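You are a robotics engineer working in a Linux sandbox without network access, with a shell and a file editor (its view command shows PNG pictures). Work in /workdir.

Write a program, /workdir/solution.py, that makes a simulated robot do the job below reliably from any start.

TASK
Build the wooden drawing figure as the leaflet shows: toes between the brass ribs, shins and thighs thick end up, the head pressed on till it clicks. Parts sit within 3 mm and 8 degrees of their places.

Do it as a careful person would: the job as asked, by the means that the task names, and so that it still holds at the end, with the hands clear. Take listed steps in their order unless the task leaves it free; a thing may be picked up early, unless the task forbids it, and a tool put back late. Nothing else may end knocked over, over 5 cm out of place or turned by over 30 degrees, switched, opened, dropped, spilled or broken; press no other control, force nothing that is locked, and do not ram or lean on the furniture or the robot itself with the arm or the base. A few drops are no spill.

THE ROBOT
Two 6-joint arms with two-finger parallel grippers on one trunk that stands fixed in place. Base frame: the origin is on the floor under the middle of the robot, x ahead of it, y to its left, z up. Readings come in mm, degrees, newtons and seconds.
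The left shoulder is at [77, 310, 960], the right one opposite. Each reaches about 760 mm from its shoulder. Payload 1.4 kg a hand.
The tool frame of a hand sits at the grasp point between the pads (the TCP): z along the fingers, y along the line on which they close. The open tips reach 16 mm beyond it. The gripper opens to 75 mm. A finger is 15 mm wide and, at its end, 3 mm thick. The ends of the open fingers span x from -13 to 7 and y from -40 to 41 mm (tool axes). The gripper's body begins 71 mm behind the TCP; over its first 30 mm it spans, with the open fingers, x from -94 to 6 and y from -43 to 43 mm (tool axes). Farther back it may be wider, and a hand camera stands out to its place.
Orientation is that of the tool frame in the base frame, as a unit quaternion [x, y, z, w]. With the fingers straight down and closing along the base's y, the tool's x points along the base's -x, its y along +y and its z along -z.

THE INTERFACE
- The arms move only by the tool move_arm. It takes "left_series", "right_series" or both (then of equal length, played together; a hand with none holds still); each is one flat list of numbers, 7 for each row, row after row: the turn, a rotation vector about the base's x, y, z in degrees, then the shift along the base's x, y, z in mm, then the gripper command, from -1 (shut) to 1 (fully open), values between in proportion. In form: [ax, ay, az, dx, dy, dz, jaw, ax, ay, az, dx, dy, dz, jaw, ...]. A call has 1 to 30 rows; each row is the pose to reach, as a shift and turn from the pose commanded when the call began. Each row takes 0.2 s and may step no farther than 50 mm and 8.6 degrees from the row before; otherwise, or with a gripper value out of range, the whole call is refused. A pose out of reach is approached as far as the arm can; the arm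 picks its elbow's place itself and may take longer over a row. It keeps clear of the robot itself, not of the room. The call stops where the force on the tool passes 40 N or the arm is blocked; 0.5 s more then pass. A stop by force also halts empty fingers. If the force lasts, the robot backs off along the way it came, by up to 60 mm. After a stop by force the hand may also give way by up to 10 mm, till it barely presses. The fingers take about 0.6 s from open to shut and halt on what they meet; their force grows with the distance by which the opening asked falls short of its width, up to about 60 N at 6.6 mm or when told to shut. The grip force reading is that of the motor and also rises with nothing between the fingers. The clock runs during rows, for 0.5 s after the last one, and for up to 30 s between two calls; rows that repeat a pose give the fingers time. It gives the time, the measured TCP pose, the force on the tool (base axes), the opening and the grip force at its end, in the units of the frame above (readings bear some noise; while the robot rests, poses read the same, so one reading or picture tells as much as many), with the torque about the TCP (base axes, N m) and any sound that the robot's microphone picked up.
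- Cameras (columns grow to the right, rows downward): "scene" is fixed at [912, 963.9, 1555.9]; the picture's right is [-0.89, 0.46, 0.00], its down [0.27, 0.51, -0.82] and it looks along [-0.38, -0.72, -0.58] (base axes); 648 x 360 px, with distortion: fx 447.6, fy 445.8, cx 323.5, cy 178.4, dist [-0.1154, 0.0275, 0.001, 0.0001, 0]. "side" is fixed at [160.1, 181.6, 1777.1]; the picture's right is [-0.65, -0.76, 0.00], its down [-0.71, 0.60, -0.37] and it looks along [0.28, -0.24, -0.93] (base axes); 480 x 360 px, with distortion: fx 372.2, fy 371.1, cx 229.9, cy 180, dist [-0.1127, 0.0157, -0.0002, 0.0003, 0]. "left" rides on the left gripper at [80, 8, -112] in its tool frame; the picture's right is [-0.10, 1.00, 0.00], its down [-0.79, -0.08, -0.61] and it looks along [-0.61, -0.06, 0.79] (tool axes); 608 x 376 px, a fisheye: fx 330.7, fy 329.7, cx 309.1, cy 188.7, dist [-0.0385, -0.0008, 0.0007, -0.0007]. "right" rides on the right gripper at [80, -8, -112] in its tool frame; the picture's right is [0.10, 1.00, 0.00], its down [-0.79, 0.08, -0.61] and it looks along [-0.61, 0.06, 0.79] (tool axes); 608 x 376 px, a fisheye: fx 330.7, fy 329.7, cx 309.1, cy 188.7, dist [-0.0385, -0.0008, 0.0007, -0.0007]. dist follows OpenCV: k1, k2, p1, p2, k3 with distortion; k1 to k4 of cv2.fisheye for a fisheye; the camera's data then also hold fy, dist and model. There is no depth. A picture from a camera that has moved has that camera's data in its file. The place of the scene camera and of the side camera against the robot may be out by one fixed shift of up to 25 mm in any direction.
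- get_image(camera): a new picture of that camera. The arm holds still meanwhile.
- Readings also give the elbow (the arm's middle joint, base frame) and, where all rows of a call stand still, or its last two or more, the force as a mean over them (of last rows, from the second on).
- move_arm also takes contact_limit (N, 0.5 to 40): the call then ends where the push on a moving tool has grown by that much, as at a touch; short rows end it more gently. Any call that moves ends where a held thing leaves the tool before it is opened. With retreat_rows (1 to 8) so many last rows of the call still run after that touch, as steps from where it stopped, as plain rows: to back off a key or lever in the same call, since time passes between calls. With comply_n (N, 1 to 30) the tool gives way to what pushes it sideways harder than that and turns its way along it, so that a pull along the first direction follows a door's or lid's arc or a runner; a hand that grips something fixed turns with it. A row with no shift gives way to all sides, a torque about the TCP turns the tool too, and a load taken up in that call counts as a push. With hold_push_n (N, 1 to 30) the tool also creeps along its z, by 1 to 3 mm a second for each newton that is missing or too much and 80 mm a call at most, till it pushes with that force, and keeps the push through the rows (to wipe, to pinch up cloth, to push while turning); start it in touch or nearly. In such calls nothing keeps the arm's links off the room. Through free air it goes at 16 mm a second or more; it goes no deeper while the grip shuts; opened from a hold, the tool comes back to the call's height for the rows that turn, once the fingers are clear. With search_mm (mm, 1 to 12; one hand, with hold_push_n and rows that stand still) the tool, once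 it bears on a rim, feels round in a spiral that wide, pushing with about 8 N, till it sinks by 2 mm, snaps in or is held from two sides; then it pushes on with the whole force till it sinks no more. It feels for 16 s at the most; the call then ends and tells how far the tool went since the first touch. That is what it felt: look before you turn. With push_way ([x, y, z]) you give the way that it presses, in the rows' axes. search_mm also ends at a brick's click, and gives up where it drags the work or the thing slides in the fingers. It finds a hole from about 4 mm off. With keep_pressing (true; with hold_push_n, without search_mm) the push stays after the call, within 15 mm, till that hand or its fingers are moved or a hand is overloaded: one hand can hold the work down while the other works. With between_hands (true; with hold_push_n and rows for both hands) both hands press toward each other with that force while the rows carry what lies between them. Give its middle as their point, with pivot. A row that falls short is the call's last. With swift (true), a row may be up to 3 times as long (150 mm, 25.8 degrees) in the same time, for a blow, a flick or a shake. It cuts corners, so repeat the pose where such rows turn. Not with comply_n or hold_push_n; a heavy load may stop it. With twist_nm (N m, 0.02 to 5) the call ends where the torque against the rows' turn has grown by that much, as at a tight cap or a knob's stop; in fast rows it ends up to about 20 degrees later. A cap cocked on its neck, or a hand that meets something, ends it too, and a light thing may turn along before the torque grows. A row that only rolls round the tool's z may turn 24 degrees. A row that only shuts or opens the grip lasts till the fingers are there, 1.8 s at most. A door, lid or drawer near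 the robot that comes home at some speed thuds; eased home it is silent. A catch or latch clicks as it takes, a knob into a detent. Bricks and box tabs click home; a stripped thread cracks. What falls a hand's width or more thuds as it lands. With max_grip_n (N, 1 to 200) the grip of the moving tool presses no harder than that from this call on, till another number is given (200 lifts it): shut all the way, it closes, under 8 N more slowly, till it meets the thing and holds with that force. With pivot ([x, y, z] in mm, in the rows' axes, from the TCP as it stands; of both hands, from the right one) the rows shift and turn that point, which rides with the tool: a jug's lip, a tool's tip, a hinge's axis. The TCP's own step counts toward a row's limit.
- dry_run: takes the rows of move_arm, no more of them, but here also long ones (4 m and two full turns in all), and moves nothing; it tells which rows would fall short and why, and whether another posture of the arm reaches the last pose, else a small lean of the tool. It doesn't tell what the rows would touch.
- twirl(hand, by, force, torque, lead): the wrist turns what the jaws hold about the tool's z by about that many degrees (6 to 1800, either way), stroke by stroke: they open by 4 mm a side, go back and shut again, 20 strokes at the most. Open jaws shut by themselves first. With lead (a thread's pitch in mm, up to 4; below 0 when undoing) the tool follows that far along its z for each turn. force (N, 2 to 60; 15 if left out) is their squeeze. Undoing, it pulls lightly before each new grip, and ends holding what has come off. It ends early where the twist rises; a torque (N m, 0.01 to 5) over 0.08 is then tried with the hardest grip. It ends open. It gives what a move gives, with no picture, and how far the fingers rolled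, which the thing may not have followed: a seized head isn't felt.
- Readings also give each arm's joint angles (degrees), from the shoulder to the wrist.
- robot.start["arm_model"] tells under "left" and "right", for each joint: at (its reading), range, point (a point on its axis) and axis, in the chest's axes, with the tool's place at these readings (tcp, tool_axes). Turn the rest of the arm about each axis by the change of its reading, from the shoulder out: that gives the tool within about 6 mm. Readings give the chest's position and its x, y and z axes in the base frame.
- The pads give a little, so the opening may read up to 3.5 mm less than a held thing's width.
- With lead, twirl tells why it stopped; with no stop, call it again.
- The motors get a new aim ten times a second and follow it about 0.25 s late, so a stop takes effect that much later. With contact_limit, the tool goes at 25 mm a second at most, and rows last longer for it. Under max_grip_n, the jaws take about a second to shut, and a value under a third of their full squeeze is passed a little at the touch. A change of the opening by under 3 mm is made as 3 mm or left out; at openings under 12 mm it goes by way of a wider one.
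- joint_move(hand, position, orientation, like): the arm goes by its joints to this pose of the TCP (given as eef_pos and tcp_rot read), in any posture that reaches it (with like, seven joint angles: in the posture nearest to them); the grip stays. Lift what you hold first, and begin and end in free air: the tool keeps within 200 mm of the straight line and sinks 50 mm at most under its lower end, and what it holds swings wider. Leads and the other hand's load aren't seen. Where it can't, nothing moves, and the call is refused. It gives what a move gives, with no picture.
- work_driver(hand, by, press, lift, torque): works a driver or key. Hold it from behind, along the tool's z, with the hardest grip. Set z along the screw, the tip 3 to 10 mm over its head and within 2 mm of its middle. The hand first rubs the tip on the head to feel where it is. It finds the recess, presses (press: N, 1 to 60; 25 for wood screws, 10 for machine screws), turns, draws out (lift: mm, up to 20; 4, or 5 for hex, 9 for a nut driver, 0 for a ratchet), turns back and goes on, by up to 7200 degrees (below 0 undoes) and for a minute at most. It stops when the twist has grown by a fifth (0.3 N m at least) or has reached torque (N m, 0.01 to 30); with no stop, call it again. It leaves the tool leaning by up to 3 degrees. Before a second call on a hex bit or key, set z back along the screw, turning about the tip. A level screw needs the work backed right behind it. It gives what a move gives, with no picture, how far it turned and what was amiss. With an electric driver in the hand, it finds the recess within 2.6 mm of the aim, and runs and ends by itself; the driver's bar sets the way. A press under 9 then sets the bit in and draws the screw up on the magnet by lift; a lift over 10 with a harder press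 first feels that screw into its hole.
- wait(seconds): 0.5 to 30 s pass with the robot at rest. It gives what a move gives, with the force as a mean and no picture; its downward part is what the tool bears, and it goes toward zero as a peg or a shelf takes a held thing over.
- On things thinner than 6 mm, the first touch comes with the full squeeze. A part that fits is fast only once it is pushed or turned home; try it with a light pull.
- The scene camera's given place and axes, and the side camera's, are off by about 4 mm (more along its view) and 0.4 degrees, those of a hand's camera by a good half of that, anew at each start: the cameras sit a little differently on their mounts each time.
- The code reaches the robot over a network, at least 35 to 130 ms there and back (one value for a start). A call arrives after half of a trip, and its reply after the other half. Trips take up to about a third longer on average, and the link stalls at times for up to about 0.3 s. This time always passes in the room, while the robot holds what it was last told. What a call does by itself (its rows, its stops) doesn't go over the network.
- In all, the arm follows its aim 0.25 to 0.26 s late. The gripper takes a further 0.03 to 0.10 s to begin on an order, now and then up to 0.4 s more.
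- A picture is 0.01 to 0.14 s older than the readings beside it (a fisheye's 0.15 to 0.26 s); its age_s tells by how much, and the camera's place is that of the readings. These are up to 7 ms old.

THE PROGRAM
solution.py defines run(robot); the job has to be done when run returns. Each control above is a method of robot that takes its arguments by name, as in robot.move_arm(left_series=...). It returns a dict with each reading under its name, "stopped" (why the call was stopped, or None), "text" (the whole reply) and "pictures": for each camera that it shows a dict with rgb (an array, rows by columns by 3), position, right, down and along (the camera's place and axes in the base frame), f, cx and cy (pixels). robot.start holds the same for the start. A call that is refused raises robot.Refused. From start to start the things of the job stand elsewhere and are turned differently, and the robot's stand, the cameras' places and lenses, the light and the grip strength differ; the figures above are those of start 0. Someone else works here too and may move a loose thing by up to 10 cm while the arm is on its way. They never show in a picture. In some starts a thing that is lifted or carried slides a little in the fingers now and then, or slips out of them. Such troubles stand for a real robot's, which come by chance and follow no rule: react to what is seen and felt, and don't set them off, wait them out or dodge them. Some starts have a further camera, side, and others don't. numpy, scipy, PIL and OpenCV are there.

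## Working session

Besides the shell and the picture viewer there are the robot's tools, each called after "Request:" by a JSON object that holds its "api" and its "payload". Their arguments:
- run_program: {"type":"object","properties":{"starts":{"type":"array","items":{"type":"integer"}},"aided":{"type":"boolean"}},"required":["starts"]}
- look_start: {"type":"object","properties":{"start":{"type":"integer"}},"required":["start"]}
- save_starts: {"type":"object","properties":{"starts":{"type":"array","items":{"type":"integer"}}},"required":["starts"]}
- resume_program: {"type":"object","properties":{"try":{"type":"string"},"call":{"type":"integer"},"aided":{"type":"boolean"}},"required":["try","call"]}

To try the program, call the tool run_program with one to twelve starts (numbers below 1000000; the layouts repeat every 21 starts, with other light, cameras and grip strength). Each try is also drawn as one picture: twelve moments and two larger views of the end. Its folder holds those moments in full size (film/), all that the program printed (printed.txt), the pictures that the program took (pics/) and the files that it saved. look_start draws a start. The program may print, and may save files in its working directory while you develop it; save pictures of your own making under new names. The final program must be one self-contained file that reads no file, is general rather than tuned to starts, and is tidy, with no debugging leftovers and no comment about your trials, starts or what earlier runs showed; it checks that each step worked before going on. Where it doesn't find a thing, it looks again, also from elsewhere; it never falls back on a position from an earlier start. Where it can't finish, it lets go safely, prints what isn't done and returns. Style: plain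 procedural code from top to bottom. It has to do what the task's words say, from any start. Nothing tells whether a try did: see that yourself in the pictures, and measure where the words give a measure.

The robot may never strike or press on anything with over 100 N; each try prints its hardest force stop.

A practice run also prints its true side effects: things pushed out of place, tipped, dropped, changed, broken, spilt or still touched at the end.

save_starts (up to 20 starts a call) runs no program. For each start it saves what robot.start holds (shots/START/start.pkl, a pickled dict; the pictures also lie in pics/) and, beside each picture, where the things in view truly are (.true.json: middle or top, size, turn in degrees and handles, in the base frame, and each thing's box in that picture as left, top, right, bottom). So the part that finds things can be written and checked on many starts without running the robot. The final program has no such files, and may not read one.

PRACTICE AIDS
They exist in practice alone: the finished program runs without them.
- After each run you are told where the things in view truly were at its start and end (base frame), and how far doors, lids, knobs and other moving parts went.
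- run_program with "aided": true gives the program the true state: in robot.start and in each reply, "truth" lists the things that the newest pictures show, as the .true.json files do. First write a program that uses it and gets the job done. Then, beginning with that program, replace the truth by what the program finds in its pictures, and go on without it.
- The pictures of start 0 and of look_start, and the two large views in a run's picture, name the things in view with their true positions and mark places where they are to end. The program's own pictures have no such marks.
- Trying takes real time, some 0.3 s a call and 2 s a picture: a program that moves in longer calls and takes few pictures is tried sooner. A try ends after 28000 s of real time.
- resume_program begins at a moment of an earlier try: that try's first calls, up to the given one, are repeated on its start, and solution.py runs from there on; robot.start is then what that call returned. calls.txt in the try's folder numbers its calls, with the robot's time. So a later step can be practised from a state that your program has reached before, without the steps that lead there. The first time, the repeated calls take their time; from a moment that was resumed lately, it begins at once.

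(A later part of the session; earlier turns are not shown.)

```bash
cd /workdir; cat src/e_fit.py src/f_find.py
```

```text
# ---------------------------------------------------------------- finding poses in pictures

def as_things(solids, margin=0.3):
    return [SimpleNamespace(form=form, T=T, margin=margin) for form, T in solids]


def outline_of(group, view, others):
    """The edge samples that a view shows of some things, past its own hand, each other and the others."""
    scene = list({id(item): item for item in [*group, *others, *view.other_hand, *as_things(hand_solids(view.hand, view.width), 1)]}.values())
    parts = [outline(item.form, item.T, view, [(other.form, other.T, other.margin) for other in scene if other is not item]) for item in group]
    return [np.concatenate(column) for column in zip(*parts)]


def edge_rates(group, view, others):
    """The group's outline in a view, how its shifts and turns move that outline, and the weight of each sample."""
    points, pixels, normals, lengths = outline_of(group, view, others)
    rates = pixel_rates(view, points, normals)
    return points, pixels, normals, np.c_[rates, np.radians(np.cross(points - middle(group[0]), rates))], lengths / (1.5 + (rates ** 2).sum(1))


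def match_when_shifted(group, view, others, shifts):
    """How well the group's outline fits a view for each of many small shifts; the largest count a little less."""
    points, pixels, normals, _, weights = edge_rates(group, view, others)
    moved = pixels + np.tensordot(shifts, project(view, points + np.eye(3)[:, None]) - pixels, 1)
    return edge_match(blurred(view.edges, 1), moved, normals) @ weights * (1 - 0.1 * (norm(shifts) / shifts.max()) ** 2)


def aligned(view, group, others, reach):
    """A copy of the view, shifted across its line of sight by up to reach mm so that the group fits it best."""
    shifts = lattice(*[np.arange(-reach, reach + 0.1, 0.5)] * 2) @ np.linalg.svd([middle(group[0]) - view.T[:3, 3]])[2][1:]
    back = pose(-shifts[match_when_shifted(group, view, others, shifts).argmax()])
    return changed(view, T=back @ view.T, hand=back @ view.hand)


def shift_to_fit(group, views, others, reach):
    """Shifts the group by up to reach mm to where it fits all the views best."""
    shifts = lattice(*[np.linspace(-reach, reach, 15)] * 3)
    shift = shifts[sum(match_when_shifted(group, view, others, shifts) for view in views).argmax()]
    for item in group:
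        item.T = pose(shift) @ item.T


def fit(groups, views, others=(), doubt=((5, 5, 5, 20, 20, 20),), drift=(0.3,), spreads=(2.5, 2, 1.5, 1, 1, 0.8), axes=np.eye(3)):
    """Moves rigid groups of things till their edges lie on those of the pictures, and gives the views as corrected. doubt: for each group, how far
    it may be off (mm along and degrees about the base's axes, or the given axes for the first one); drift: how far each view's place may be off."""
    prior = np.diag(np.r_[np.broadcast_to(doubt, (len(groups), 6)), np.outer(np.broadcast_to(drift, len(views)), (1, 1, 1, 0.12, 0.12, 0.12))].ravel() ** -2.0)
    prior[:6, :6] = np.kron(np.eye(2), axes) @ prior[:6, :6] @ np.kron(np.eye(2), axes.T)
    x, views, others = np.zeros(len(prior)), [changed(view) for view in views], sum(groups, list(others))
    for spread in spreads:
        normal, pull = prior.copy(), -prior @ x
        for k, group in enumerate(groups):
            for v, view in enumerate(views, len(groups)):
                points, pixels, normals, rates, weights = edge_rates(group, view, others)
                if len(points) > 4:
                    offsets, trust = nearest_edges(view, pixels, normals, spread)
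                    rates = np.c_[rates, -rates[:, :3], -np.radians(np.cross(points - view.T[:3, 3], rates[:, :3]))]
                    own = np.r_[6 * k:6 * k + 6, 6 * v:6 * v + 6]
                    normal[np.ix_(own, own)] += rates.T * (weights * trust) @ rates
                    pull[own] += rates.T * (weights * trust) @ offsets
        change = np.linalg.solve(normal, pull)
        x += change
        for group, step in zip(groups, change.reshape(-1, 6)):
            move = turned_about(middle(group[0]), step[3:], step[:3])
            for item in group:
                item.T = move @ item.T
        for view, step in zip(views, change.reshape(-1, 6)[len(groups):]):
            view.T, view.hand = turned_about(view.T[:3, 3], step[3:], step[:3]) @ np.array([view.T, view.hand])
    return views


def agreement(group, views, others):
    """How well the views bear out a group's outline, from 0 to 1."""
    matched, length = 0, 10
    for view in views:
        _, pixels, normals, lengths = outline_of(group, view, others)
        matched += np.max([edge_match(view.edges, pixels + k * normals, normals) for k in (-1, 0, 1)], 0) @ lengths
        length += lengths.sum()
    return matched / length


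LOOKS = (spin("z", 137.508 * np.arange(200)) @ spin("y", np.degrees(np.arccos(np.linspace(-0.995, 0.995, 200)))))[:, :3, 2]


@cache
def silhouettes(kind):
    """For each direction of view: evenly spread samples of the outline, as points, directions and the length that each stands for."""
    form, rows = FORMS[kind], []
    count = int(np.clip(form.radius, 20, 64))
    for look in LOOKS:
        chosen = edges_seen(form, form.middle + 400 * look)
        way = np.cumsum(norm(np.cross(form.along[chosen], look)))
        chosen = chosen[np.searchsorted(way, (np.arange(count) + 0.5) / count * way[-1])]
        rows.append(np.c_[form.points[chosen], unit(form.along[chosen]) * way[-1] / count])
    return np.float32(rows)


def clues(view, blur):
    """For each pixel, in thousandths: its edge, blurred, whether it counts, and its brightness."""
    if blur not in view.fields:
        counts = view.free.copy()
        for item in view.other_hand:
            for piece in item.form.pieces:
                cv2.fillConvexPoly(counts, cv2.convexHull(np.int32(project(view, carry(item.T, piece)))), 0)
        for item in view.known:
            _, pixels, normals, lengths = outline(item.form, item.T, view)
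            half = normals[:, ::-1] * (1, -1) * lengths[:, None] / 2
            cv2.polylines(counts, np.int32(np.stack([pixels - half, pixels + half], 1) + 0.5), False, 0, 2)
        edges = blurred(view.edges * counts[..., None], blur) * (1 + 0.64 * blur ** 2) ** 0.5
        view.fields[blur] = np.int16(1000 * np.dstack([edges, counts, view.tones[..., 0]]))
    return view.fields[blur]


def evidence(kind, poses, views, blur):
    """For each pose: the length of outline, in pixels, that the views confirm, less a price for each pixel that they should. Dark bores add to it."""
    total, form, undo = 0, FORMS[kind], inv(poses)
    for view in views:
        eyes, local = carry(undo, view.T[:3, 3]), np.float32(inv(view.T) @ poses)
        rows = silhouettes(kind)[((eyes - form.middle) @ LOOKS.T).argmax(1)]
        points = rows[..., :3] @ np.swapaxes(local[:, :3, :3], 1, 2) + local[:, None, :3, 3]
        pixels = through_lens(view, points)
        dx, dy = np.moveaxis(through_lens(view, points + rows[..., 3:] @ np.swapaxes(local[:, :3, :3], 1, 2)) - pixels, -1, 0)
        a, b, counts, _ = np.moveaxis(sample(clues(view, blur), pixels) * np.float32(0.001), -1, 0)
        length = np.hypot(dx, dy) + 1e-6
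        total = total + ((a * (dy * dy - dx * dx) - 2 * b * dx * dy) / length - 0.2 * counts * length).sum(1)
        for x, z, radius in form.holes:
            facing = np.maximum(unit(eyes - (x, 0, z))[:, 2] * (1 if z else -1) - 0.2, 0)
            around = sample(clues(view, blur), through_lens(view, carry(local, lathe((z, 0), (z, radius + 2.2), at=(x, 0, 0), sides=5)[4:]))) / 1000
            darker = np.clip((around[:, 1:, 3].mean(1) - around[:, 1:, 3].std(1) - around[:, 0, 3]) / 0.15, -1, 1)
            total += 4 * radius * view.f[0] / norm(eyes) * facing * darker * around[..., 2].min(1)
    return total


def without(views, items):
    """Copies of the views in which the outlines of these things don't count."""
    return [changed(view, known=items, fields={}) for view in views]


def search(kind, poses, views, shift, turn, keep=4):
    """A random search with shrinking steps (mm, degrees) for the best pose. The poses to begin with come in groups; the best of a few groups are tried."""
    def moved(steps):
        return turned_about(carry(poses, FORMS[kind].middle), steps[..., 3:], steps[..., :3]) @ poses

    dice, poses = np.random.default_rng(0), poses.reshape(len(poses), -1, 4, 4)
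    scores = evidence(kind, poses.reshape(-1, 4, 4), views, 2).reshape(len(poses), -1)
    poses = poses[np.arange(len(poses)), scores.argmax(1)][np.argsort(-scores.max(1))[:keep]]
    for size, blur in ((1, 2), (0.8, 2), (0.6, 1.3), (0.5, 1.3), (0.4, 1.3), (0.3, 0.8), (0.2, 0.8), (0.15, 0.8)):
        steps = size * dice.normal(size=(48, len(poses), 6)) * np.r_[np.broadcast_to(shift, 3), np.broadcast_to(turn, 3)]
        scores = evidence(kind, moved(steps).reshape(-1, 4, 4), views, blur).reshape(48, -1)
        poses = moved(np.take_along_axis(steps, np.argsort(-scores, 0)[:5, :, None], 0).mean(0))
    return poses[evidence(kind, poses, views, 0.8).argmax()]


# ---------------------------------------------------------------- finding everything on the table

def table_grid(step):
    return np.dstack(np.meshgrid(np.arange(170, 1000, step), np.arange(-850, 851, step), indexing="ij")).astype(float)


def mosaic(views, step, height, picture):
    """A map of the table: the mean over the views of picture(view, the cells' pixels), near views counting more."""
    grid, total, weights = table_grid(step), 0, 0.1
    points = np.dstack([grid, np.broadcast_to(height, grid.shape[:2])])
    for view in views:
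        local = np.float32(carry(inv(view.T), points))
        pixels = through_lens(view, local)
        weight = (cv2.erode(sample(view.free, pixels), np.ones((3, 3))) * (300 / norm(local)) ** 2)[..., None]
        total, weights = total + weight * np.atleast_3d(picture(view, pixels)), weights + weight
    return np.float32(total / weights)


def flat_edges(views, step, height):
    return mosaic(views, step, height, lambda view, pixels: edge_field(sample(view.tones, pixels)))


def peaks(heights, apart, count):
    """Row and column of a map's highest peaks."""
    found = np.argwhere(heights == ndimage.maximum_filter(heights, apart))
    return found[np.argsort(-heights[tuple(found.T)])[:count]]


def footprints(kind, edges, height, yaws):
    """Poses on the table in which a big thing's lowest edges best fit the table's map of edges (4 mm a cell)."""
    form, scores = FORMS[kind], []
    low = (form.points[:, 2] == 0) & (np.abs(form.points[:, :2] / form.corners[:, :2].max(0)) > 0.7).any(1)
    reach = int(form.radius / 4) + 3
    for T in spin("z", yaws):
        kernel, along = np.zeros((2 * reach + 1,) * 2, complex), carry(T, form.along[low]) @ (1, 1j, 0)
        np.add.at(kernel, tuple(np.round(carry(T, form.points[low])[:, :2].T / 4).astype(int) + reach), np.conj(along) ** 2 / np.abs(along))
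        scores.append(blurred(cv2.filter2D(edges[..., 0], -1, kernel.real) + cv2.filter2D(edges[..., 1], -1, kernel.imag), 1))
    best = tuple(peaks(np.max(scores, 0), 7, 100).T)
    return pose(np.c_[table_grid(4)[best], np.full(len(best[0]), height)]) @ spin("z", yaws[np.argmax(scores, 0)[best]])


def find_pair(kind, poses, views):
    """The two things of a kind, from poses near which they may stand."""
    views, found = without(views, []), []
    for _ in range(2):
        item = thing(kind, search(kind, poses, views, 5, (0.4, 0.4, 1.5), keep=2))
        fit([[item]], views, doubt=(10, 10, 10, 1.5, 1.5, 5), drift=3, spreads=(5, 3, 2, 1.5, 1))
        poses = poses[norm(poses[:, :2, 3] - item.T[:2, 3]) > 1.3 * item.form.radius]
        found.append(item)
    return found


def level(arms, views):
    """Finds the mats and moves each shoulder so that its camera sees them level and in the same places. Gives the mats."""
    height = max(np.arange(660, 830, 5), key=lambda z: (flat_edges(views, 10, z) ** 2).sum())
    mats = find_pair("mat", footprints("mat", flat_edges(views, 4, height), height - 8, np.arange(0, 180, 3))[:15], views)
    around = pose(lattice(np.arange(-40, 41, 8), np.arange(-32, 33, 8), np.arange(-16, 17, 8)))
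    for first in (True, False):
        mats = [thing("mat", pose((*mat.T[:2, 3], mats[0].T[2, 3])) @ spin("z", heading_of(mat.T))) for mat in mats]
        for arm in arms:
            own = [view for view in views if view.arm is arm]
            seen = [thing("mat", search("mat", around @ mat.T, without(own, []), 3, (0.4, 0.4, 1)) if first else mat.T) for mat in mats]
            fit([[mat] for mat in seen] if first else [seen], own, doubt=(10, 10, 10, 1, 1, 1), spreads=(4, 3, 2, 1.5, 1, 1))
            here, there = [np.vstack([carry(mat.T, mat.form.corners) for mat in pair]) for pair in (seen, mats)]
            turn = Rotation.align_vectors(there - there.mean(0), here - here.mean(0))[0].as_rotvec(degrees=True)
            change = turned_about(here.mean(0), turn, there.mean(0) - here.mean(0))
            arm.base = change @ arm.base
            for view in own:
                view.T, view.hand = change @ view.T, change @ view.hand
        fit([[mat] for mat in mats], views, doubt=(10, 10, 0.1, 0.01, 0.01, 1), spreads=(6, 4, 3, 2, 1.5, 1, 1))
    return mats


def find_leaflets(world, views):
    poses = footprints("leaflet", flat_edges(views, 4, world.table), world.table, np.arange(-45, 46, 3))
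    poses = poses[poses[:, 0, 3] > min(mat.T[0, 3] for mat in world.mats) + 100]
    return find_pair("leaflet", np.vstack([poses, poses @ spin("z", 180)]), views)


def find_stand(world, views):
    """Finds the stand; what is on it goes along. It counts as moved only where it clearly fits better."""
    views, poses = without(views, []), footprints("stand", flat_edges(views, 4, world.table + 12), world.table, np.zeros(1))[:6]
    poses = (poses[:, None] @ spin("z", np.arange(0, 180, 6))).reshape(-1, 4, 4)
    stand, group = thing("stand", search("stand", poses, views, 3, (0.3, 0.3, 4))), [world.stand] + [item for item in world.built + world.loose if item.seat]
    fit([[stand]], views, doubt=(5, 5, 5, 0.5, 0.5, 5), drift=0.7)
    changes = stand.T @ spin("z", np.arange(0, 360, 3 if world.built else 180)) @ inv(world.stand.T)
    scores = evidence("ribs", changes @ world.stand.T, views, 0.8) + sum(evidence(item.kind, changes @ item.T, views, 0.8) for item in group[1:])
    moved = [thing(item.kind, changes[scores.argmax()] @ item.T) for item in group]
    fit([moved], views, doubt=(3, 3, 3, 0.5, 0.5, 3), drift=0.7)
    if agreement(moved, views, []) > 1.15 * agreement(group, views, []):
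        for item, found in zip(group, moved):
            item.T = found.T
        world.stand_seen = [world.stand.T]


def surface(world, places):
    """The height of the table, the mat or the stand's plate under each place."""
    points = np.insert(places[..., :2], 2, world.table + 4, -1)
    on_mat = np.any([distance_to(mat.form, carry(inv(mat.T), points)) < 0 for mat in world.mats], 0)
    return world.table + np.where(norm((points - world.stand.T[:3, 3])[..., :2]) < 63, 17.5, 9 * on_mat)


def standing_out(world, views):
    """A map, 2 mm a cell, of where something small differs from its surroundings."""
    def contrast(view, pixels):
        return sample(np.clip(norm(view.tones - tones(cv2.medianBlur(view.rgb, 51))) / 0.25 - 0.2, 0, 1), pixels)

    grid = table_grid(2)
    marks, out = mosaic(views, 2, surface(world, grid) + 6, contrast)[..., 0], norm(grid - world.stand.T[:2, 3])
    for leaflet in world.leaflets:
        marks[distance_to(leaflet.form, (grid - leaflet.T[:2, 3]) @ leaflet.T[:2, :3] * (1, 1, 0) + UP) < 3] = 0
    return marks * ((out > 68) | (out < 58) & (world.setbacks > 0))


def disc(cells):
    return cv2.getStructuringElement(cv2.MORPH_ELLIPSE, (cells, cells))


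def blobs(world, size):
    marks = cv2.morphologyEx(world.marks, cv2.MORPH_OPEN, disc(7))
    spots = table_grid(2)[tuple(peaks(blurred(marks, size / 2) - 0.6 * blurred(marks, 1.5 * size) - (marks < 0.2), 7, 300).T)]
    spots = spots[spots[:, 0] < max(leaflet.T[0, 3] for leaflet in world.leaflets)][:50]
    return np.c_[spots, surface(world, spots)]


def best_views(views, point, count):
    """The views that show a point largest."""
    ranked = sorted(views, key=lambda view: norm(view.T[:3, 3] - point))
    return [view for view in ranked if sample(view.free, project(view, point + 10 * np.eye(3))).all()][:count]


def on_floor(form, turns):
    """Poses of a shape, turned in these ways, with its lowest point at the height 0 and its middle above the origin."""
    return pose(np.c_[-carry(turns, form.middle)[:, :2], -carry(turns, form.corners)[..., 2].min(1)]) @ turns


@cache
def lying(kind):
    yaws = np.arange(0, 360, 6 if kind == "arm" else 18)
    return on_floor(FORMS[kind], np.vstack([spin("z", yaws if any(tilt) or kind not in ROUND else [0]) @ pose(turn=tilt) for tilt in RESTS[kind]]))


def overlap(a, b):
    """How deep two things seem to be in each other."""
    return -min(distance_to(p.form, carry(inv(p.T) @ q.T, np.vstack([q.form.cloud, q.form.middle]))).min() for p, q in ((a, b), (b, a)))


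def lowest(item):
    return carry(item.T, item.form.corners)[:, 2].min()


def resting(world, kind, place, steps):
    """Poses in which a part may rest at these steps from a place, grouped by how it is turned."""
    levels = np.unique(surface(world, place[:2] + lattice((-12, 12), (-12, 12))))
    places = lattice(place[0] + steps, place[1] + steps, levels)
    return pose(places) @ lying(kind)[:, None]


def find_parts(world, views, kinds, known):
    """Tries each kind of part at each blob and where such a part was before, and keeps the best fits that don't overlap."""
    views, candidates, found = without(views, world.mats + known), [], []
    for kind in sorted(set(kinds)):
        size, reach, step = (10, 15, 5) if kind == "arm" else (10, 12, 6) if kind in BASES else (10, 5, 5) if kind == "foot" else (5, 3, 3)
        steps = np.arange(-reach, reach + 1, step)
        before = [item for item in world.loose if item.kind == kind] + (world.fixed if kind in RACKS else [])
        spots = [(item.T[:3, 3], item.T @ spin("z", [[0], [180]])) for item in before] + [(spot, resting(world, kind, spot, steps)) for spot in blobs(world, size)]
        spots = [(poses, near, 3 + sum(view.f[0] / norm(view.T[:3, 3] - spot) for view in near)) for spot, poses in spots if len(near := best_views(views, spot, 8)) > 3]
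        rough = [evidence(kind, poses.reshape(-1, 4, 4), near[:5], 2).max() / scale for poses, near, scale in spots]
        for k in np.argsort(rough)[::-1][:6 + 5 * kinds.count(kind)]:
            poses, near, scale = spots[k]
            item = thing(kind, search(kind, poses, near, 2, 2 if kind in RACKS else 9, keep=6))
            if world.table - 5 < lowest(item) < max(surface(world, middle(item)), world.table + 9) + 5:
                doubts = sum(other.kind == kind and norm(middle(other) - middle(item)) < 12 for other in world.refuted)
                candidates.append((evidence(kind, item.T[None], near, 0.8)[0] / scale * 0.5 ** doubts, item))
    for score, item in sorted(candidates, key=lambda entry: -entry[0]):
        item.score = score
        if score > 0 and all(overlap(item, other) < 2.5 for other in found + known):
            found.append(item)
    return found


def take_stock(world, views):
    """Finds the stand, the rack and the parts that are still on the table."""
    find_stand(world, views[len(views) // 2:])
    world.marks, stuck = standing_out(world, views), [item for item in world.loose if item.seat]
    placed, known = [item.kind for item in world.built + stuck + in_hands(world)], world.leaflets + [world.stand] + world.built + stuck
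    kinds = [kind for kind in set(KIT) for _ in range(KIT.count(kind) - placed.count(kind))]
    found = find_parts(world, views, [kind for kind in kinds if kind != "arm"] + list(RACKS[:kinds.count("arm") + 1]), known)
    racks = [item for item in found if item.kind in RACKS][:1]
    world.fixed = [thing("holder", rack.T) for rack in racks] or world.fixed
    arms = [thing("arm", rack.T @ T) for rack in racks for T in ON_RACK[:RACKS.index(rack.kind)]]
    found = arms + found + find_parts(world, views, ["arm"] * (kinds.count("arm") - len(arms)), known + world.fixed + arms)
    world.loose = stuck + [item for kind in sorted(set(kinds)) for item in [item for item in found if item.kind == kind][:kinds.count(kind)]]
```

```bash
cd /workdir; cat src/g_plan.py
```

```text
# ---------------------------------------------------------------- keeping clear of things

FOREARM = shape([box((-95, -25), (-38, 38), (-35, 275)), box((-40, 38), (-42, 42), (-40, 40))], step=10)
WRIST = shape([box((-75, 35), (-38, 38), (-32, 106))], step=10)
TRUNK = SimpleNamespace(form=shape([box((-60, 170), (-418, 418), (600, 933))], step=25), T=np.eye(4))
MAT_EDGE = shape([box((-127, 127), (-112, 112), (-20, 9))], step=6)


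def body(arm, q, opening):
    """The arm's solids at these joint angles, the fingers first."""
    frames = links(arm, q)
    return hand_solids(frames[6], opening) + [(CAMERA, frames[6] @ arm.mount), (WRIST, frames[3]), (FOREARM, frames[2])]


def other_arm(world, arm):
    return world.arms[arm is world.arms[0]]


def arm_things(arm):
    return as_things(body(arm, joints_now(arm), arm.width) + ([(arm.held.form, hand_pose(arm) @ arm.held.in_hand)] if arm.held else []))


def standing(world, but=None):
    return without_item(world.leaflets + world.fixed + [world.stand] + world.built + world.loose, but)


def gaps(solids, obstacles, far=20.0):
    """For each posture in a stack: the least distance between the solids and the obstacles, up to far."""
    least = np.full(len(solids[0][1]), far)
    middles, radii = np.array([middle(other) for other in obstacles]), np.array([other.form.radius for other in obstacles])
    for form, T in solids:
        near = distance_to(form, carry(inv(T), middles)) - radii < least[:, None]
        for k in np.flatnonzero(near.any(0)):
            rows = np.flatnonzero(near[:, k])
            relative = inv(obstacles[k].T) @ T[rows]
            for a, b, M in ((form, obstacles[k].form, relative), (obstacles[k].form, form, inv(relative))):
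                points = carry(M, a.cloud)
                close = np.nonzero(np.maximum(b.bounds[0] - points, points - b.bounds[1]).max(-1) < least[rows, None])
                np.minimum.at(least, rows[close[0]], distance_to(b, points[close]))
    return least


def bottoms(solids):
    return np.min([(T[..., 2, :3] @ form.corners.T).min(-1) + T[..., 2, 3] for form, T in solids], 0)


def ground_gaps(world, solids):
    return np.minimum(bottoms(solids) - world.table, gaps(solids, as_things([(MAT_EDGE, mat.T) for mat in world.mats])))


def room(world, arm, q, opening, obstacles):
    """The arm's clearance in each posture. Its fingertips may go nearer to the table than the rest."""
    solids = body(arm, q, opening)
    return np.min([gaps(solids, obstacles + [TRUNK]), ground_gaps(world, solids[:2]) + 2.5, ground_gaps(world, solids[2:]) - 1.5], 0)


def travel_room(world, arm, q):
    other = arm_things(other_arm(world, arm))
    least = np.minimum(room(world, arm, q, arm.width, standing(world)), gaps(body(arm, q, arm.width), other, 45.0) - 25)
    if arm.held:
        load = [(arm.held.form, tool(arm, q) @ arm.held.in_hand)]
        least = np.min([least, gaps(load, standing(world) + other + [TRUNK]), ground_gaps(world, load)], 0)
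    return least


def route(world, arm, goal):
    """The shortest way through a few joint postures that keeps clear of everything, or None."""
    ends = np.array([joints_now(arm), goal])
    hands, end_room = tool(arm, ends), travel_room(world, arm, ends)
    backed = [raised(hands, up) @ pose((0, 0, -back)) for up, back in ((30, 0), (70, 0), (130, 0), (0, 40), (30, 70), (80, 60), (0, 110))]
    spread = np.vstack([joints_for(arm, np.vstack(backed)), for_side(arm, SURVEY), [for_side(arm, HOME)],
                        np.repeat(ends, 25, 0) + world.dice.normal((0, -15, 0, 0, 0, 0), (15, 12, 15, 20, 15, 25), (50, 6))])
    nodes = np.vstack([ends, spread[freedom(arm, spread) > 2]])
    costs, checked = norm((nodes[:, None] - nodes) * (8, 7, 6, 4, 3, 2)) + 30, set()
    for attempt in range(150):
        lengths, before = sparse.csgraph.dijkstra(costs, indices=1, return_predecessors=True)
        if not np.isfinite(lengths[0]):
            break
        way = [0]
        while way[-1] != 1:
            way.append(before[way[-1]])
        leg = next((leg for leg in zip(way, way[1:]) if leg not in checked), None)
        if leg is None:
            return nodes[way[1:]]
        steps = in_steps(arm, nodes[list(leg)], 10)
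        from_ends = norm(tool(arm, steps)[:, None, :3, 3] - hands[:, :3, 3])
        checked.add(leg)
        if (travel_room(world, arm, steps) < np.minimum((end_room - 2 + 0.1 * from_ends).min(1), 15)).any():
            costs[leg], costs[leg[::-1]] = np.inf, np.inf
            if attempt == 0:
                costs[2 + np.flatnonzero(travel_room(world, arm, nodes[2:]) < 8)] = np.inf
    return None


# ---------------------------------------------------------------- choosing grips

def grips_at(place, headings, width, cost=0.0, lean=(0, 0, 0)):
    """Hand poses in a part's frame that close on a place: from all round the line of closing, deep in the jaws or at their tips."""
    return [SimpleNamespace(T=pose(place, lean) @ spin("z", heading) @ spin("y", 180 - pitch) @ pose(np.negative(at)), at=at, width=width, cost=cost + shallow)
            for heading in headings for pitch in np.arange(-180, 180, 6) for at, shallow in (((-1.5, 0, 5), 0), ((0, 0, 10), 0.3), ((1.2, 0, 12.5), 1))]


def end_to_end(length):
    return grips_at((0, 0, length / 2), [0], length, 4, (90, 0, 0))


GRIPS = {"foot": grips_at((0, -4, 7.5), (90, 270), 18) + grips_at((0, -18, 6), (90, 270), 17, 5) + grips_at((0, -13.6, 5), (0, 180), 45, 8),
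         "shin": grips_at((0, 0, 30.6), [0], 17.4) + end_to_end(41),
         "ball": grips_at((0, 0, 6.4), [0], 18) + grips_at((0, 0, 6.4), [0], 18, 3, (25, 0, 0)) + end_to_end(12.8),
         "thigh": grips_at((0, 0, 39), [0], 26.4) + end_to_end(54),
         "pelvis": grips_at((0, 0, 12), [0], 29.4) + grips_at((0, 0, 55), (0, 90), 4.8, 0.5),
         "waist": grips_at((0, 0, 8), [0], 26) + grips_at((0, 0, 8), [0], 26, 3, (25, 0, 0)) + end_to_end(16),
         "chest": grips_at((0, 0, 31), [0], 32.4) + grips_at((0, 0, 56.5), (30, 60, 90, 120, 150), 12.2, 3) + end_to_end(58),
         "arm": grips_at((0, 0, 7.3), (0, 180), 21.6) + grips_at((0, 0, 7.3), (-25, 25, 155, 205), 21.6, 5) + grips_at((15.5, 0, 0), (0, 180), 16.8, 1.5)
         + grips_at((23.1, 0, -35), np.arange(0, 360, 15), 12.9, 2, (0, -11.8, 0)),
         "head": grips_at((0, 0, 20), [0], 26.8) + end_to_end(36)}
ALL_ROUND = spin("z", np.arange(0, 360, 15))
SAME = {"foot": spin("z", [0]), "arm": spin("z", [0]), "pelvis": spin("z", [0, 180]), "chest": spin("z", [0, 180]),
        "shin": ALL_ROUND, "thigh": ALL_ROUND, "head": ALL_ROUND,
        **{kind: np.vstack([ALL_ROUND, turned_about(FORMS[kind].middle, OVER) @ ALL_ROUND]) for kind in ("ball", "waist")}}


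def nearest_fit(item, T):
    """Of the poses that are as good as T for a part, the one that it has to turn least for."""
    turns = turn_of(T @ SAME[item.kind] @ inv(item.T))
    k = norm(turns).argmin()
    return turned_about(T[:3, 3], -turns[k] * UP * (item.kind in ROUND)) @ T @ SAME[item.kind][k]


@cache
def usable_grips(kind):
    """The grips in which the hand doesn't hit the part, even if it is a little off; passes is how far up the bore's line a rod gets before it meets the hand."""
    usable, rods, errors = [], np.arange(-20, 161, 4), pose([(0, 0, 0), (0, 0, 0), (2.5, 0, 0), (-2.5, 0, 0), (0, 0, 2.5)])
    for grip in GRIPS[kind]:
        solids = hand_solids(grip.T @ errors, grip.width + np.array([SLACK, 0, 0, 0, 0]))
        if (gaps(solids, [thing(kind, np.eye(4))], 3.0) > (2.5, -0.8, -0.8, -0.8, -0.8)).all():
            met = np.min([distance_to(form, carry(inv(T[1]), rods[:-1, None] * UP)) for form, T in solids], 0) < 4
            usable.append(changed(grip, passes=rods[np.r_[met, True].argmax()]))
    return usable


def way_off(kind, grip, hand):
    """The direction in which the open hand gets clear of a part: upward if it can, else backward."""
    solids = hand_solids(raised(hand, np.arange(0, RISE + 1, 4)), grip.width + SLACK)
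    return UP if gaps(solids, [thing(kind, hand @ inv(grip.T))], 3.0).min() > 2.4 else -hand[:3, 2]


def free_spots(world, item):
    """Roomy, bare places, well inside what is known to be table, where a part could be set down."""
    known = np.vstack([carry(mat.T, mat.form.corners)[:, :2] for mat in world.mats] + [place[None, :2] for place in world.vacated])
    fence, grid = ConvexHull(known).equations, table_grid(2)[::6, ::6][cv2.dilate(world.marks, disc(17))[::6, ::6] < 0.25 + 0.2 * world.setbacks]
    grid = grid[(grid @ fence[:, :2].T + fence[:, 2]).max(1) < -5]
    levels = surface(world, grid[:, None] + lattice((-1, 0, 1), (-1, 0, 1)) * (12 + min(item.form.radius, 35)))
    grid = np.c_[grid, levels[:, 4]][np.ptp(levels, axis=1) == 0]
    space = np.min([distance_to(other.form, carry(inv(other.T), grid + 8 * UP)) for other in standing(world, item)], 0)
    grid, scores, spots = grid[space > 40], (np.minimum(space, 110) - 0.1 * np.abs(grid[:, 1]) - 0.1 * grid[:, 0])[space > 40], []
    while len(spots) < 8 and len(grid):
        spots.append(grid[scores.argmax()])
        grid, scores = grid[norm(grid - spots[-1]) > 80], scores[norm(grid - spots[-1]) > 80]
    return spots


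def rest_poses(world, item, on_its_side):
    """Poses in which a part could be set down: upright, as it lay before, and on its side if that is asked for or it can't stand."""
    spots, turns = pose(np.reshape(free_spots(world, item), (-1, 1, 3))), lying(item.kind)
    upright, others = turns[turns[:, 2, 2] > 0.99][:20 // min(len(SAME[item.kind]), 2)], turns[np.abs(turns[:, 2, 2]) < 0.2]
    if item.kind == "arm":
        others = np.vstack([others[::4] @ spin("z", roll) for roll in ((0, -50, 50) if on_its_side else [0])])
    else:
        others = others[::2] if on_its_side else others[:0]
    lay = thing(item.kind, item.T if item.lay is None else item.lay)
    if lay.T[2, 2] < 0.99 and lowest(lay) < world.table + 14:
        others = np.vstack([others, spin("z", np.arange(0, 360, 36)) @ lay.T])
    return [*(spots @ upright).reshape(-1, 4, 4), *(spots[:3] @ on_floor(item.form, others)).reshape(-1, 4, 4)]


def least_room(world):
    return 2.4 - 0.5 * min(world.setbacks, 3)


def may_hold(world, arm, item, hands, openings):
    """The arm's clearance with the hand in each of these poses; none out of reach."""
    q, space = joints_for(arm, hands), np.zeros(len(hands))
    usable = freedom(arm, q) > 2
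    space[usable] = room(world, arm, q[usable], np.broadcast_to(openings, len(q))[usable], standing(world, item))
    return space * (space > least_room(world))


def try_hold(world, arm, item, grip, hand, top, place):
    """Checks the hand's ways to and from a hold at the part's own place (0), its seat (1) or another. Gives its cost and how far above it the hand has to stop."""
    heights, way = np.linspace(top, 0, int(top / 4) + 2), way_off(item.kind, grip, hand)
    space = np.minimum.accumulate(may_hold(world, arm, item, raised(hand, heights), grip.width + SLACK * (way is UP)))
    if way is not UP:
        space = np.minimum(space, may_hold(world, arm, item, pose(np.linspace(0, RISE, 11)[:, None] * way) @ hand, grip.width + SLACK).min())
    if place == 0 and on_pin(item):
        space = np.minimum(space, may_hold(world, arm, item, raised(straightened(item, hand), heights), grip.width).min())
    may_stop = (space > 0) & ((heights == 0) | (place == 1 and way is UP) & (heights <= top - HOVER - 30))
    costs = np.where(may_stop, 6 / np.clip(space, 0.5, 6) - 1 + 0.03 * heights + (way is not UP), np.inf)
    return costs.min(), heights[costs.argmin()]


def first_guess(world, arm, item, place, in_part, top, most_askew):
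    """For each of these hand poses on a part at a place: the cost of the arm's posture; infinite out of reach or where the table is in the way."""
    upward, costs = place[2] @ in_part, np.full(in_part.shape[:2], np.inf)
    sane = (upward[..., 2] < 0.3) & (np.abs(upward[..., 1]) < most_askew)
    hands, floor = place @ in_part[sane], min(surface(world, place[:3, 3]), lowest(thing(item.kind, place))) + least_room(world)
    solids = hand_solids(hands, 30) + [(CAMERA, hands @ arm.mount)]
    clear = (bottoms(solids[:2]) + 2.5 > floor) & (bottoms(solids[2:]) - 1.5 > world.table + least_room(world))
    sane[sane], hands = clear, hands[clear]
    free = np.min([freedom(arm, joints_for(arm, raised(hands, height))) for height in (top, max(top - RISE, 0))], 0)
    costs[sane] = np.where(free > 2, 8 / np.maximum(free, 2) + 2 * np.abs(hands[:, 2, 1]), np.inf)
    return costs


def cheapest_chain(costs, grip_cost, detours, goals):
    """The holds (arm, place, grip, turn) of the cheapest carries from place 0 to one of the goals, and their cost."""
    holds = costs.min(-1) + grip_cost / 2
    onward, legs = np.where(goals, 0, np.inf), []
    for _ in range(detours + 1):
        ahead = holds + onward[:, None]
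        total = (holds + ahead.min(1)[:, None]).transpose(1, 0, 2).reshape(len(onward), -1)
        legs.insert(0, (total.argmin(1), ahead.argmin(1)))
        onward = np.r_[np.inf, np.inf, total.min(1)[2:]]
    here, chain = 0, []
    for choice, target in legs:
        a, g = divmod(choice[here], len(grip_cost))
        chain += [(a, place, g, costs[a, place, g].argmin()) for place in (here, target[a, g])]
        here = target[a, g]
    return chain, total[0].min()


def plan_move(world, item, seat, detours, later=None):
    """The cheapest way to get a part to a seat, with so many stops on the table; with no seat, to any free spot. Gives its first carry, or None.
    later: the world in which the part is to go on from its first stop."""
    holder, later = next((arm for arm in world.arms if arm.held is item), None), later or world
    grips = ([changed(item.grip, T=inv(item.in_hand))] if holder else []) + usable_grips(item.kind)
    grip_cost, passes, widths = np.array([(grip.cost + world.setbacks * world.dice.random(), grip.passes, grip.width) for grip in grips]).T
    places = np.array([item.T, seat_pose(later, seat) if seat else item.T] + (rest_poses(later, item, detours != 1) if detours or not seat else []))
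    tops, number = np.r_[item.rise, seat.lift + HOVER if seat else RISE, np.full(len(places) - 2, RISE)], np.arange(len(places))
    in_part = SAME[item.kind] @ np.array([grip.T for grip in grips])[:, None]
    costs = np.float32([[first_guess(world, arm, item, place, in_part, top, 0.7 if n < 2 else 0.5) for n, place, top in zip(number, places, tops)] for arm in world.arms])
    early_stop = np.where(passes > 0, 0.02 * np.maximum(tops[1] - HOVER - passes, 0), np.inf)
    costs[:, 1] += early_stop[:, None]
    costs[:, 2:] += 4 * (places[2:, 2, 2] < 0.99)[:, None, None]
    stops, screened = np.full_like(costs, np.nan), np.zeros(costs.shape, bool)
    if holder:
        costs[:, 0], hold = np.inf, (int(holder is world.arms[1]), 0, 0, 0)
        costs[hold], stops[hold] = 0, 0
    for tried in range(600):
        chain, cost = cheapest_chain(np.where(np.isnan(stops), costs + 0.01 * tried, costs), grip_cost, detours, number == 1 if seat else number > 1)
        if not np.isfinite(cost):
            break
        hold = next((hold for hold in chain if np.isnan(stops[hold])), None)
        if hold is None:
            start, end = [places[place] @ in_part[g, t] for _, place, g, t in chain[:2]]
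            return SimpleNamespace(arm=world.arms[chain[0][0]], item=item, seat=None if detours else seat, grip=grips[chain[0][2]], cost=cost,
                                   start=start, end=end, stop=stops[chain[1]])
        a, place, g, t = hold
        scene, arm = later if place else world, world.arms[a]
        extra, stops[hold] = try_hold(scene, arm, item, grips[g], places[place] @ in_part[g, t], tops[place], place)
        costs[hold] += max(extra - (early_stop[g] if place == 1 else 0), 0)
        if extra == np.inf:
            rivals = np.where(screened[a, place], np.inf, costs[a, place] + grip_cost[:, None])
            g, t = np.nonzero(rivals < np.sort(rivals, None)[100])
            highest_stop = max(tops[1] - HOVER - 30, 0) * (place == 1)
            blocked = may_hold(scene, arm, item, raised(places[place], highest_stop) @ in_part[g, t], widths[g] + SLACK) == 0
            screened[a, place, g, t], costs[a, place, g[blocked], t[blocked]] = True, np.inf
    return None


NUDGES = {"foot": ((0, -22, 0), 0, 1.5), "chest": ((40, 0, 27), 1, 0), "arm": ((0, 0, 7), 1, 0)}  # where, along which axis, how far past the goal
TIPS = (spin("z", np.arange(0, 360, 15))[:, None] @ spin("y", np.arange(84, 256, 9)) @ pose((0, 0, -13))).reshape(-1, 4, 4)


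def plan_nudge(world, item):
    """The best way to push a seated part straight with the nearly shut fingertips, which stay above the ribs; or None."""
    (spot, axis, past), best, shifts = NUDGES[item.kind], SimpleNamespace(cost=np.inf), np.arange(0, 30, 0.5)
    tips = raised(pose(spot) @ TIPS, np.maximum(5.2 - bottoms(hand_solids(pose(spot) @ TIPS, 4)[:2]), 0))
    for arm, same in product(world.arms, SAME[item.kind]):
        goal = thing(item.kind, settled(world, item.seat, True) @ same)
        off = (carry(item.T @ same, spot) - carry(goal.T, spot)) @ goal.T[:3, axis]
        out, costs = np.sign(off) * goal.T[:3, axis], first_guess(world, arm, item, goal.T, tips[:, None], RISE, 1)[:, 0]
        for k in np.argsort(costs):
            if costs[k] < best.cost:
                hands = pose(np.outer(shifts, out)) @ goal.T @ tips[k]
                touch = (gaps(hand_solids(hands, 4), [goal], 1.0) > 0).argmax()
                start, end = pose(np.outer((abs(off) + 5, -past), out)) @ hands[touch]
                grip = SimpleNamespace(T=inv(item.T) @ start, width=4 - SLACK)
                at_tips = distance_to(goal.form, carry(inv(goal.T) @ hands[touch], (0, 0, 12))) < 7.5
                if at_tips and may_hold(world, arm, item, end[None], 4)[0] and gaps(hand_solids(start[None], 4), [item])[0] > 2.5:
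                    if (cost := costs[k] + try_hold(world, arm, item, grip, start, RISE, 2)[0]) < best.cost:
                        best = SimpleNamespace(arm=arm, item=item, grip=grip, start=start, end=end, cost=cost)
    return best if best.cost < np.inf else None


def foreseen(world, step):
    """The world with the figure built up to a step."""
    later = changed(world, built=list(world.built))
    while (seat := open_seats(later)[0]) is not step[0]:
        later.built.append(thing(seat.kind, seat_pose(later, seat)))
        later.built[-1].seat = seat
    return later
```

```bash
cd /workdir; cat src/h_look.py
```

```text
# ---------------------------------------------------------------- moving and looking closely

class Mishap(Exception):
    """A step has failed."""


class Lost(Mishap):
    """Something isn't where it was thought to be."""


def require(condition, trouble, kind=Mishap):
    if not condition:
        raise kind(trouble)


def glide(arm, *poses, pace=5, free=True):
    """Moves the hand in straight lines. Gives the way from the last pose to where the hand has got."""
    path = [hand_pose(arm)]
    for T in poses:
        start, shares = path[-1], np.linspace(0, 1, int(1.1 * norm(T[:3, 3] - path[-1][:3, 3]) / pace) + 2)[1:, None]
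        path += list(turned_about(start[:3, 3], shares * turn_of(T @ inv(start)), shares * (T - start)[:3, 3]) @ start)
    q = joints_for(arm, np.array(path[1:]))
    require((freedom(arm, q) > -10).all(), f"the {arm.name} arm can't reach")
    follow(arm, q, pace, free)
    return (hand_pose(arm) - poses[-1])[:3, 3]


def close_in(arm, T, within, way=UP):
    """Brings the hand to a pose from above, or from another way, and again from a little way off till it ends that near, sideways."""
    for _ in range(5):
        glide(arm, pose(14 * way) @ T, pose(8 * way) @ T)
        glide(arm, pose(4 * way) @ T, pace=3)
        if norm(np.cross(glide(arm, T, pace=3), way)) < within:
            break


def note_way_out(arm, hand, distance, way=UP):
    arm.way_out = way, hand[:3, 3] + distance * way


def withdraw(arm):
    """Takes the hand straight out of the tight place that it may be in, after opening it if a grip has failed."""
    if not arm.held and not arm.opening:
        set_jaws(arm, max(arm.width, arm.gripped) + SLACK)
    if arm.way_out:
        (way, clear), hand, arm.way_out = arm.way_out, hand_pose(arm), None
        if (distance := (clear - hand[:3, 3]) @ way) > 3:
            glide(arm, pose(distance * way) @ hand, pace=8)


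def go(world, arm, *goals):
    """Takes the arm to the first of these postures that it finds a free way to."""
    withdraw(arm)
    if arm.astray and travel_room(world, arm, joints_now(arm)[None])[0] > 10:
        regain_aim(arm)
    way = next((way for goal in goals if (way := route(world, arm, goal)) is not None), None)
    require(way is not None, f"the {arm.name} arm finds no free way")
    require(follow(arm, way), f"the {arm.name} arm was stopped")


def park(world, arm):
    if np.abs(joints_now(arm) - for_side(arm, HOME)).max() > 5:
        go(world, arm, for_side(arm, HOME))


def set_jaws(arm, opening, **options):
    arm.opening = min(opening, 75.0)
    send(arm, np.tile(arm.aim, (7, 1)), **options)


def stances():
    """Hand poses whose camera has the origin in view, beyond the fingertips."""
    heading, pitch, roll, far = lattice(np.arange(0, 360, 15), np.arange(-15, 75, 12), (-25, 0, 25), (175, 215, 270, 350, 450)).T
    return spin("z", heading) @ spin("y", 180 - pitch) @ spin("z", roll) @ pose((-80, 0, 112) - np.outer(far, (-0.375, 0, 0.927)))


STANCES = stances()


def insight(world, arm, eyes, item, spots):
    """For each eye: how much it would tell of the place of some spots on an item, as a 3 x 3 matrix."""
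    blockers = [(other.form, other.T, other.margin) for other in standing(world, item) + holding_hand(other_arm(world, arm))]
    share = in_sight(np.tile(spots, (len(eyes), 1)), np.repeat(eyes, len(spots), 0), blockers).reshape(len(eyes), -1).mean(1)
    way = eyes - spots.mean(0)
    return (np.eye(3) - unit(way)[:, :, None] * unit(way)[:, None]) * (share ** 2 * (200 / norm(way)) ** 2)[:, None, None]


def holding_hand(arm):
    return as_things(hand_solids(hand_pose(arm), arm.width) + [(CAMERA, hand_pose(arm) @ arm.mount)], 1) if arm.held else []


def look(world, arm, item, views, also=np.zeros((0, 3))):
    """Takes the picture that adds most to what the views show of an item, and of some further spots."""
    spots = np.vstack([carry(item.T, item.form.cloud[::len(item.form.cloud) // 30 + 1]), also])
    q = joints_for(arm, pose(spots.mean(0)) @ STANCES)
    untried, q = world.dice.permutation(q[freedom(arm, q) > 5]), q[:0]
    while len(q) < 30 and len(untried):
        q, untried = np.vstack([q, untried[:300][travel_room(world, arm, untried[:300]) > 12]]), untried[300:]
    require(len(q), f"the {arm.name} camera can't get a view of the {item.kind}")
    eyes = np.vstack([(tool(arm, q) @ arm.mount)[:, :3, 3], *[view.T[:3, 3] for view in views]])
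    matrices, ways = insight(world, arm, eyes, item, spots), eyes - spots.mean(0)
    gains = np.log(np.linalg.det(matrices[:len(q)] + matrices[len(q):].sum(0) + 0.03 * np.eye(3))) - 0.001 * norm(q - joints_now(arm))
    gains -= 2 * (angle(ways[:len(q), None], ways[len(q):]) < 25).any(1)
    go(world, arm, *q[np.argsort(-gains)[:6]])
    view = photograph(arm)
    view.other_hand = holding_hand(other_arm(world, arm))
    return view


def nearest_arm(world, item):
    return min(world.arms, key=lambda arm: norm(middle(item) - arm.base[:3, 3]))


def look_twice(world, arm, item, views=(), also=np.zeros((0, 3))):
    first = look(world, arm, item, list(views), also)
    return [*views, first, look(world, arm, item, [*views, first], also)]


def examine(world, item):
    """Settles a loose part's pose from two close views."""
    arm = nearest_arm(world, item)
    park(world, other_arm(world, arm))
    views = look_twice(world, arm, item)
    poses = item.T[None] if on_pin(item) else np.insert(resting(world, item.kind, middle(item), np.arange(-3, 4, 3)), 0, item.T, 0)
    item.T = search(item.kind, poses, without(views, world.mats + standing(world, item)), 1.5, 6, keep=8)
    item.views = fit([[item]], views, standing(world), doubt=(3, 3, 3, 10, 10, 10), drift=0.7)
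    if agreement([item], item.views, standing(world)) < 0.35:
        world.loose, world.refuted, item.views = without_item(world.loose, item), world.refuted + [item], None
        raise Lost(f"the {item.kind} isn't where it was")
    if item.kind in ("ball", "waist") and item.T[2, 2] < 0:
        item.T = item.T @ turned_about(item.form.middle, OVER)
    if angle(item.T[:3, 2], UP) < (15 if item.kind in ROUND else 2.5):
        item.T = levelled(item.T, middle(item))
    if -4 < (gap := lowest(item) - surface(world, middle(item))) < 3:
        item.T = raised(item.T, -gap)


def fit_figure(world, seat, views, drift):
    """Finds the figure in the views, without the part of this seat. Gives what the seat is on, and the views as corrected."""
    base, others = base_of(world, seat), standing(world) + in_hands(world)
    figure = [base] + [item for item in [world.stand] + world.built if item is not base and item.seat is not seat]
    top = [item for item in figure if base.kind == "chest" and (item is base or item.seat and item.seat.base == "chest")]
    world.stand.T = levelled(world.stand.T, carry(world.stand.T, 170 * UP))
    for item in world.built:
        item.T = item.T if item.kind in BASES else settled(world, item.seat)
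    shift_to_fit(figure, views, others, 10)
    if top:
        turns, masked = base.T @ spin("z", np.arange(-12, 13, 1.5)) @ inv(base.T), without(views, [])
        turn = turns[sum(evidence(item.kind, turns @ item.T, masked, 1.3) for item in top).argmax()]
        for item in top:
            item.T = turn @ item.T
    views = fit([figure], views, others, doubt=(2, 2, 2, 0.5, 0.5, 3 if base is world.stand else 0.05), drift=drift)
    views = fit([top], views, others, doubt=(0.3, 0.3, 0.3, 0.5, 0.5, 3), drift=np.minimum(drift, 0.3), spreads=(1.5, 1, 0.8)) if top else views
    require(agreement(figure, views, others) > 0.3, "the stand isn't where it was", Lost)
    world.stand_seen += [world.stand.T] * (base is world.stand)
    return base, views


def fit_hold(world, item, seat, views):
    """Finds the held part and what it goes on in the holder's view and the other hand's. Gives how well the part is seen."""
    own, fingers, others = views[0], views[1].other_hand[:2], standing(world) + [item]
    item.T, fixed, drift = own.hand @ item.in_hand, np.full(6, 0.01), np.r_[0.01, np.full(len(views) - 1, 0.7)]
    views = [own] + fit([fingers], [aligned(view, fingers + [item], others, 8) for view in views[1:]], others, doubt=fixed, drift=1)
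    base, views = fit_figure(world, seat, views, drift)
    x, z, swing = lattice(np.arange(-8, 9, 2), np.arange(-8, 9, 2), np.arange(-48, 49, 8)).T
    slid = own.hand @ turned_about(item.grip.at, np.outer(swing, (0, 1, 0)), np.c_[x, 0 * x, z]) @ item.in_hand
    slid = slid[carry(slid, item.form.middle)[:, 2] < carry(own.hand @ item.as_taken, item.form.middle)[2] + 2]
    masked, kept = without(views, standing(world)), item.T
    poses = np.array([search(item.kind, poses, masked, 0.8, 2.5) for poses in (kept[None], slid)])
    scores = evidence(item.kind, poses, masked, 0.8)
    item.T = poses[int(scores[1] > scores[0] + 0.15 * abs(scores[0]) + 5)]
    doubt = [(1.5, 0.7, 1.5, 3, 5, 3), (1, 1, 1, 0.3, 0.3, 1) if base is world.stand else (1, 1, 1, 2, 2, 2)]
    views = fit([[item], [base]], views, others, doubt, 2 * drift, (1.5, 1.2, 1, 0.8, 0.8), own.hand[:3, :3])
    item.in_hand = inv(views[0].hand) @ item.T
    return agreement([item], views, others)
```

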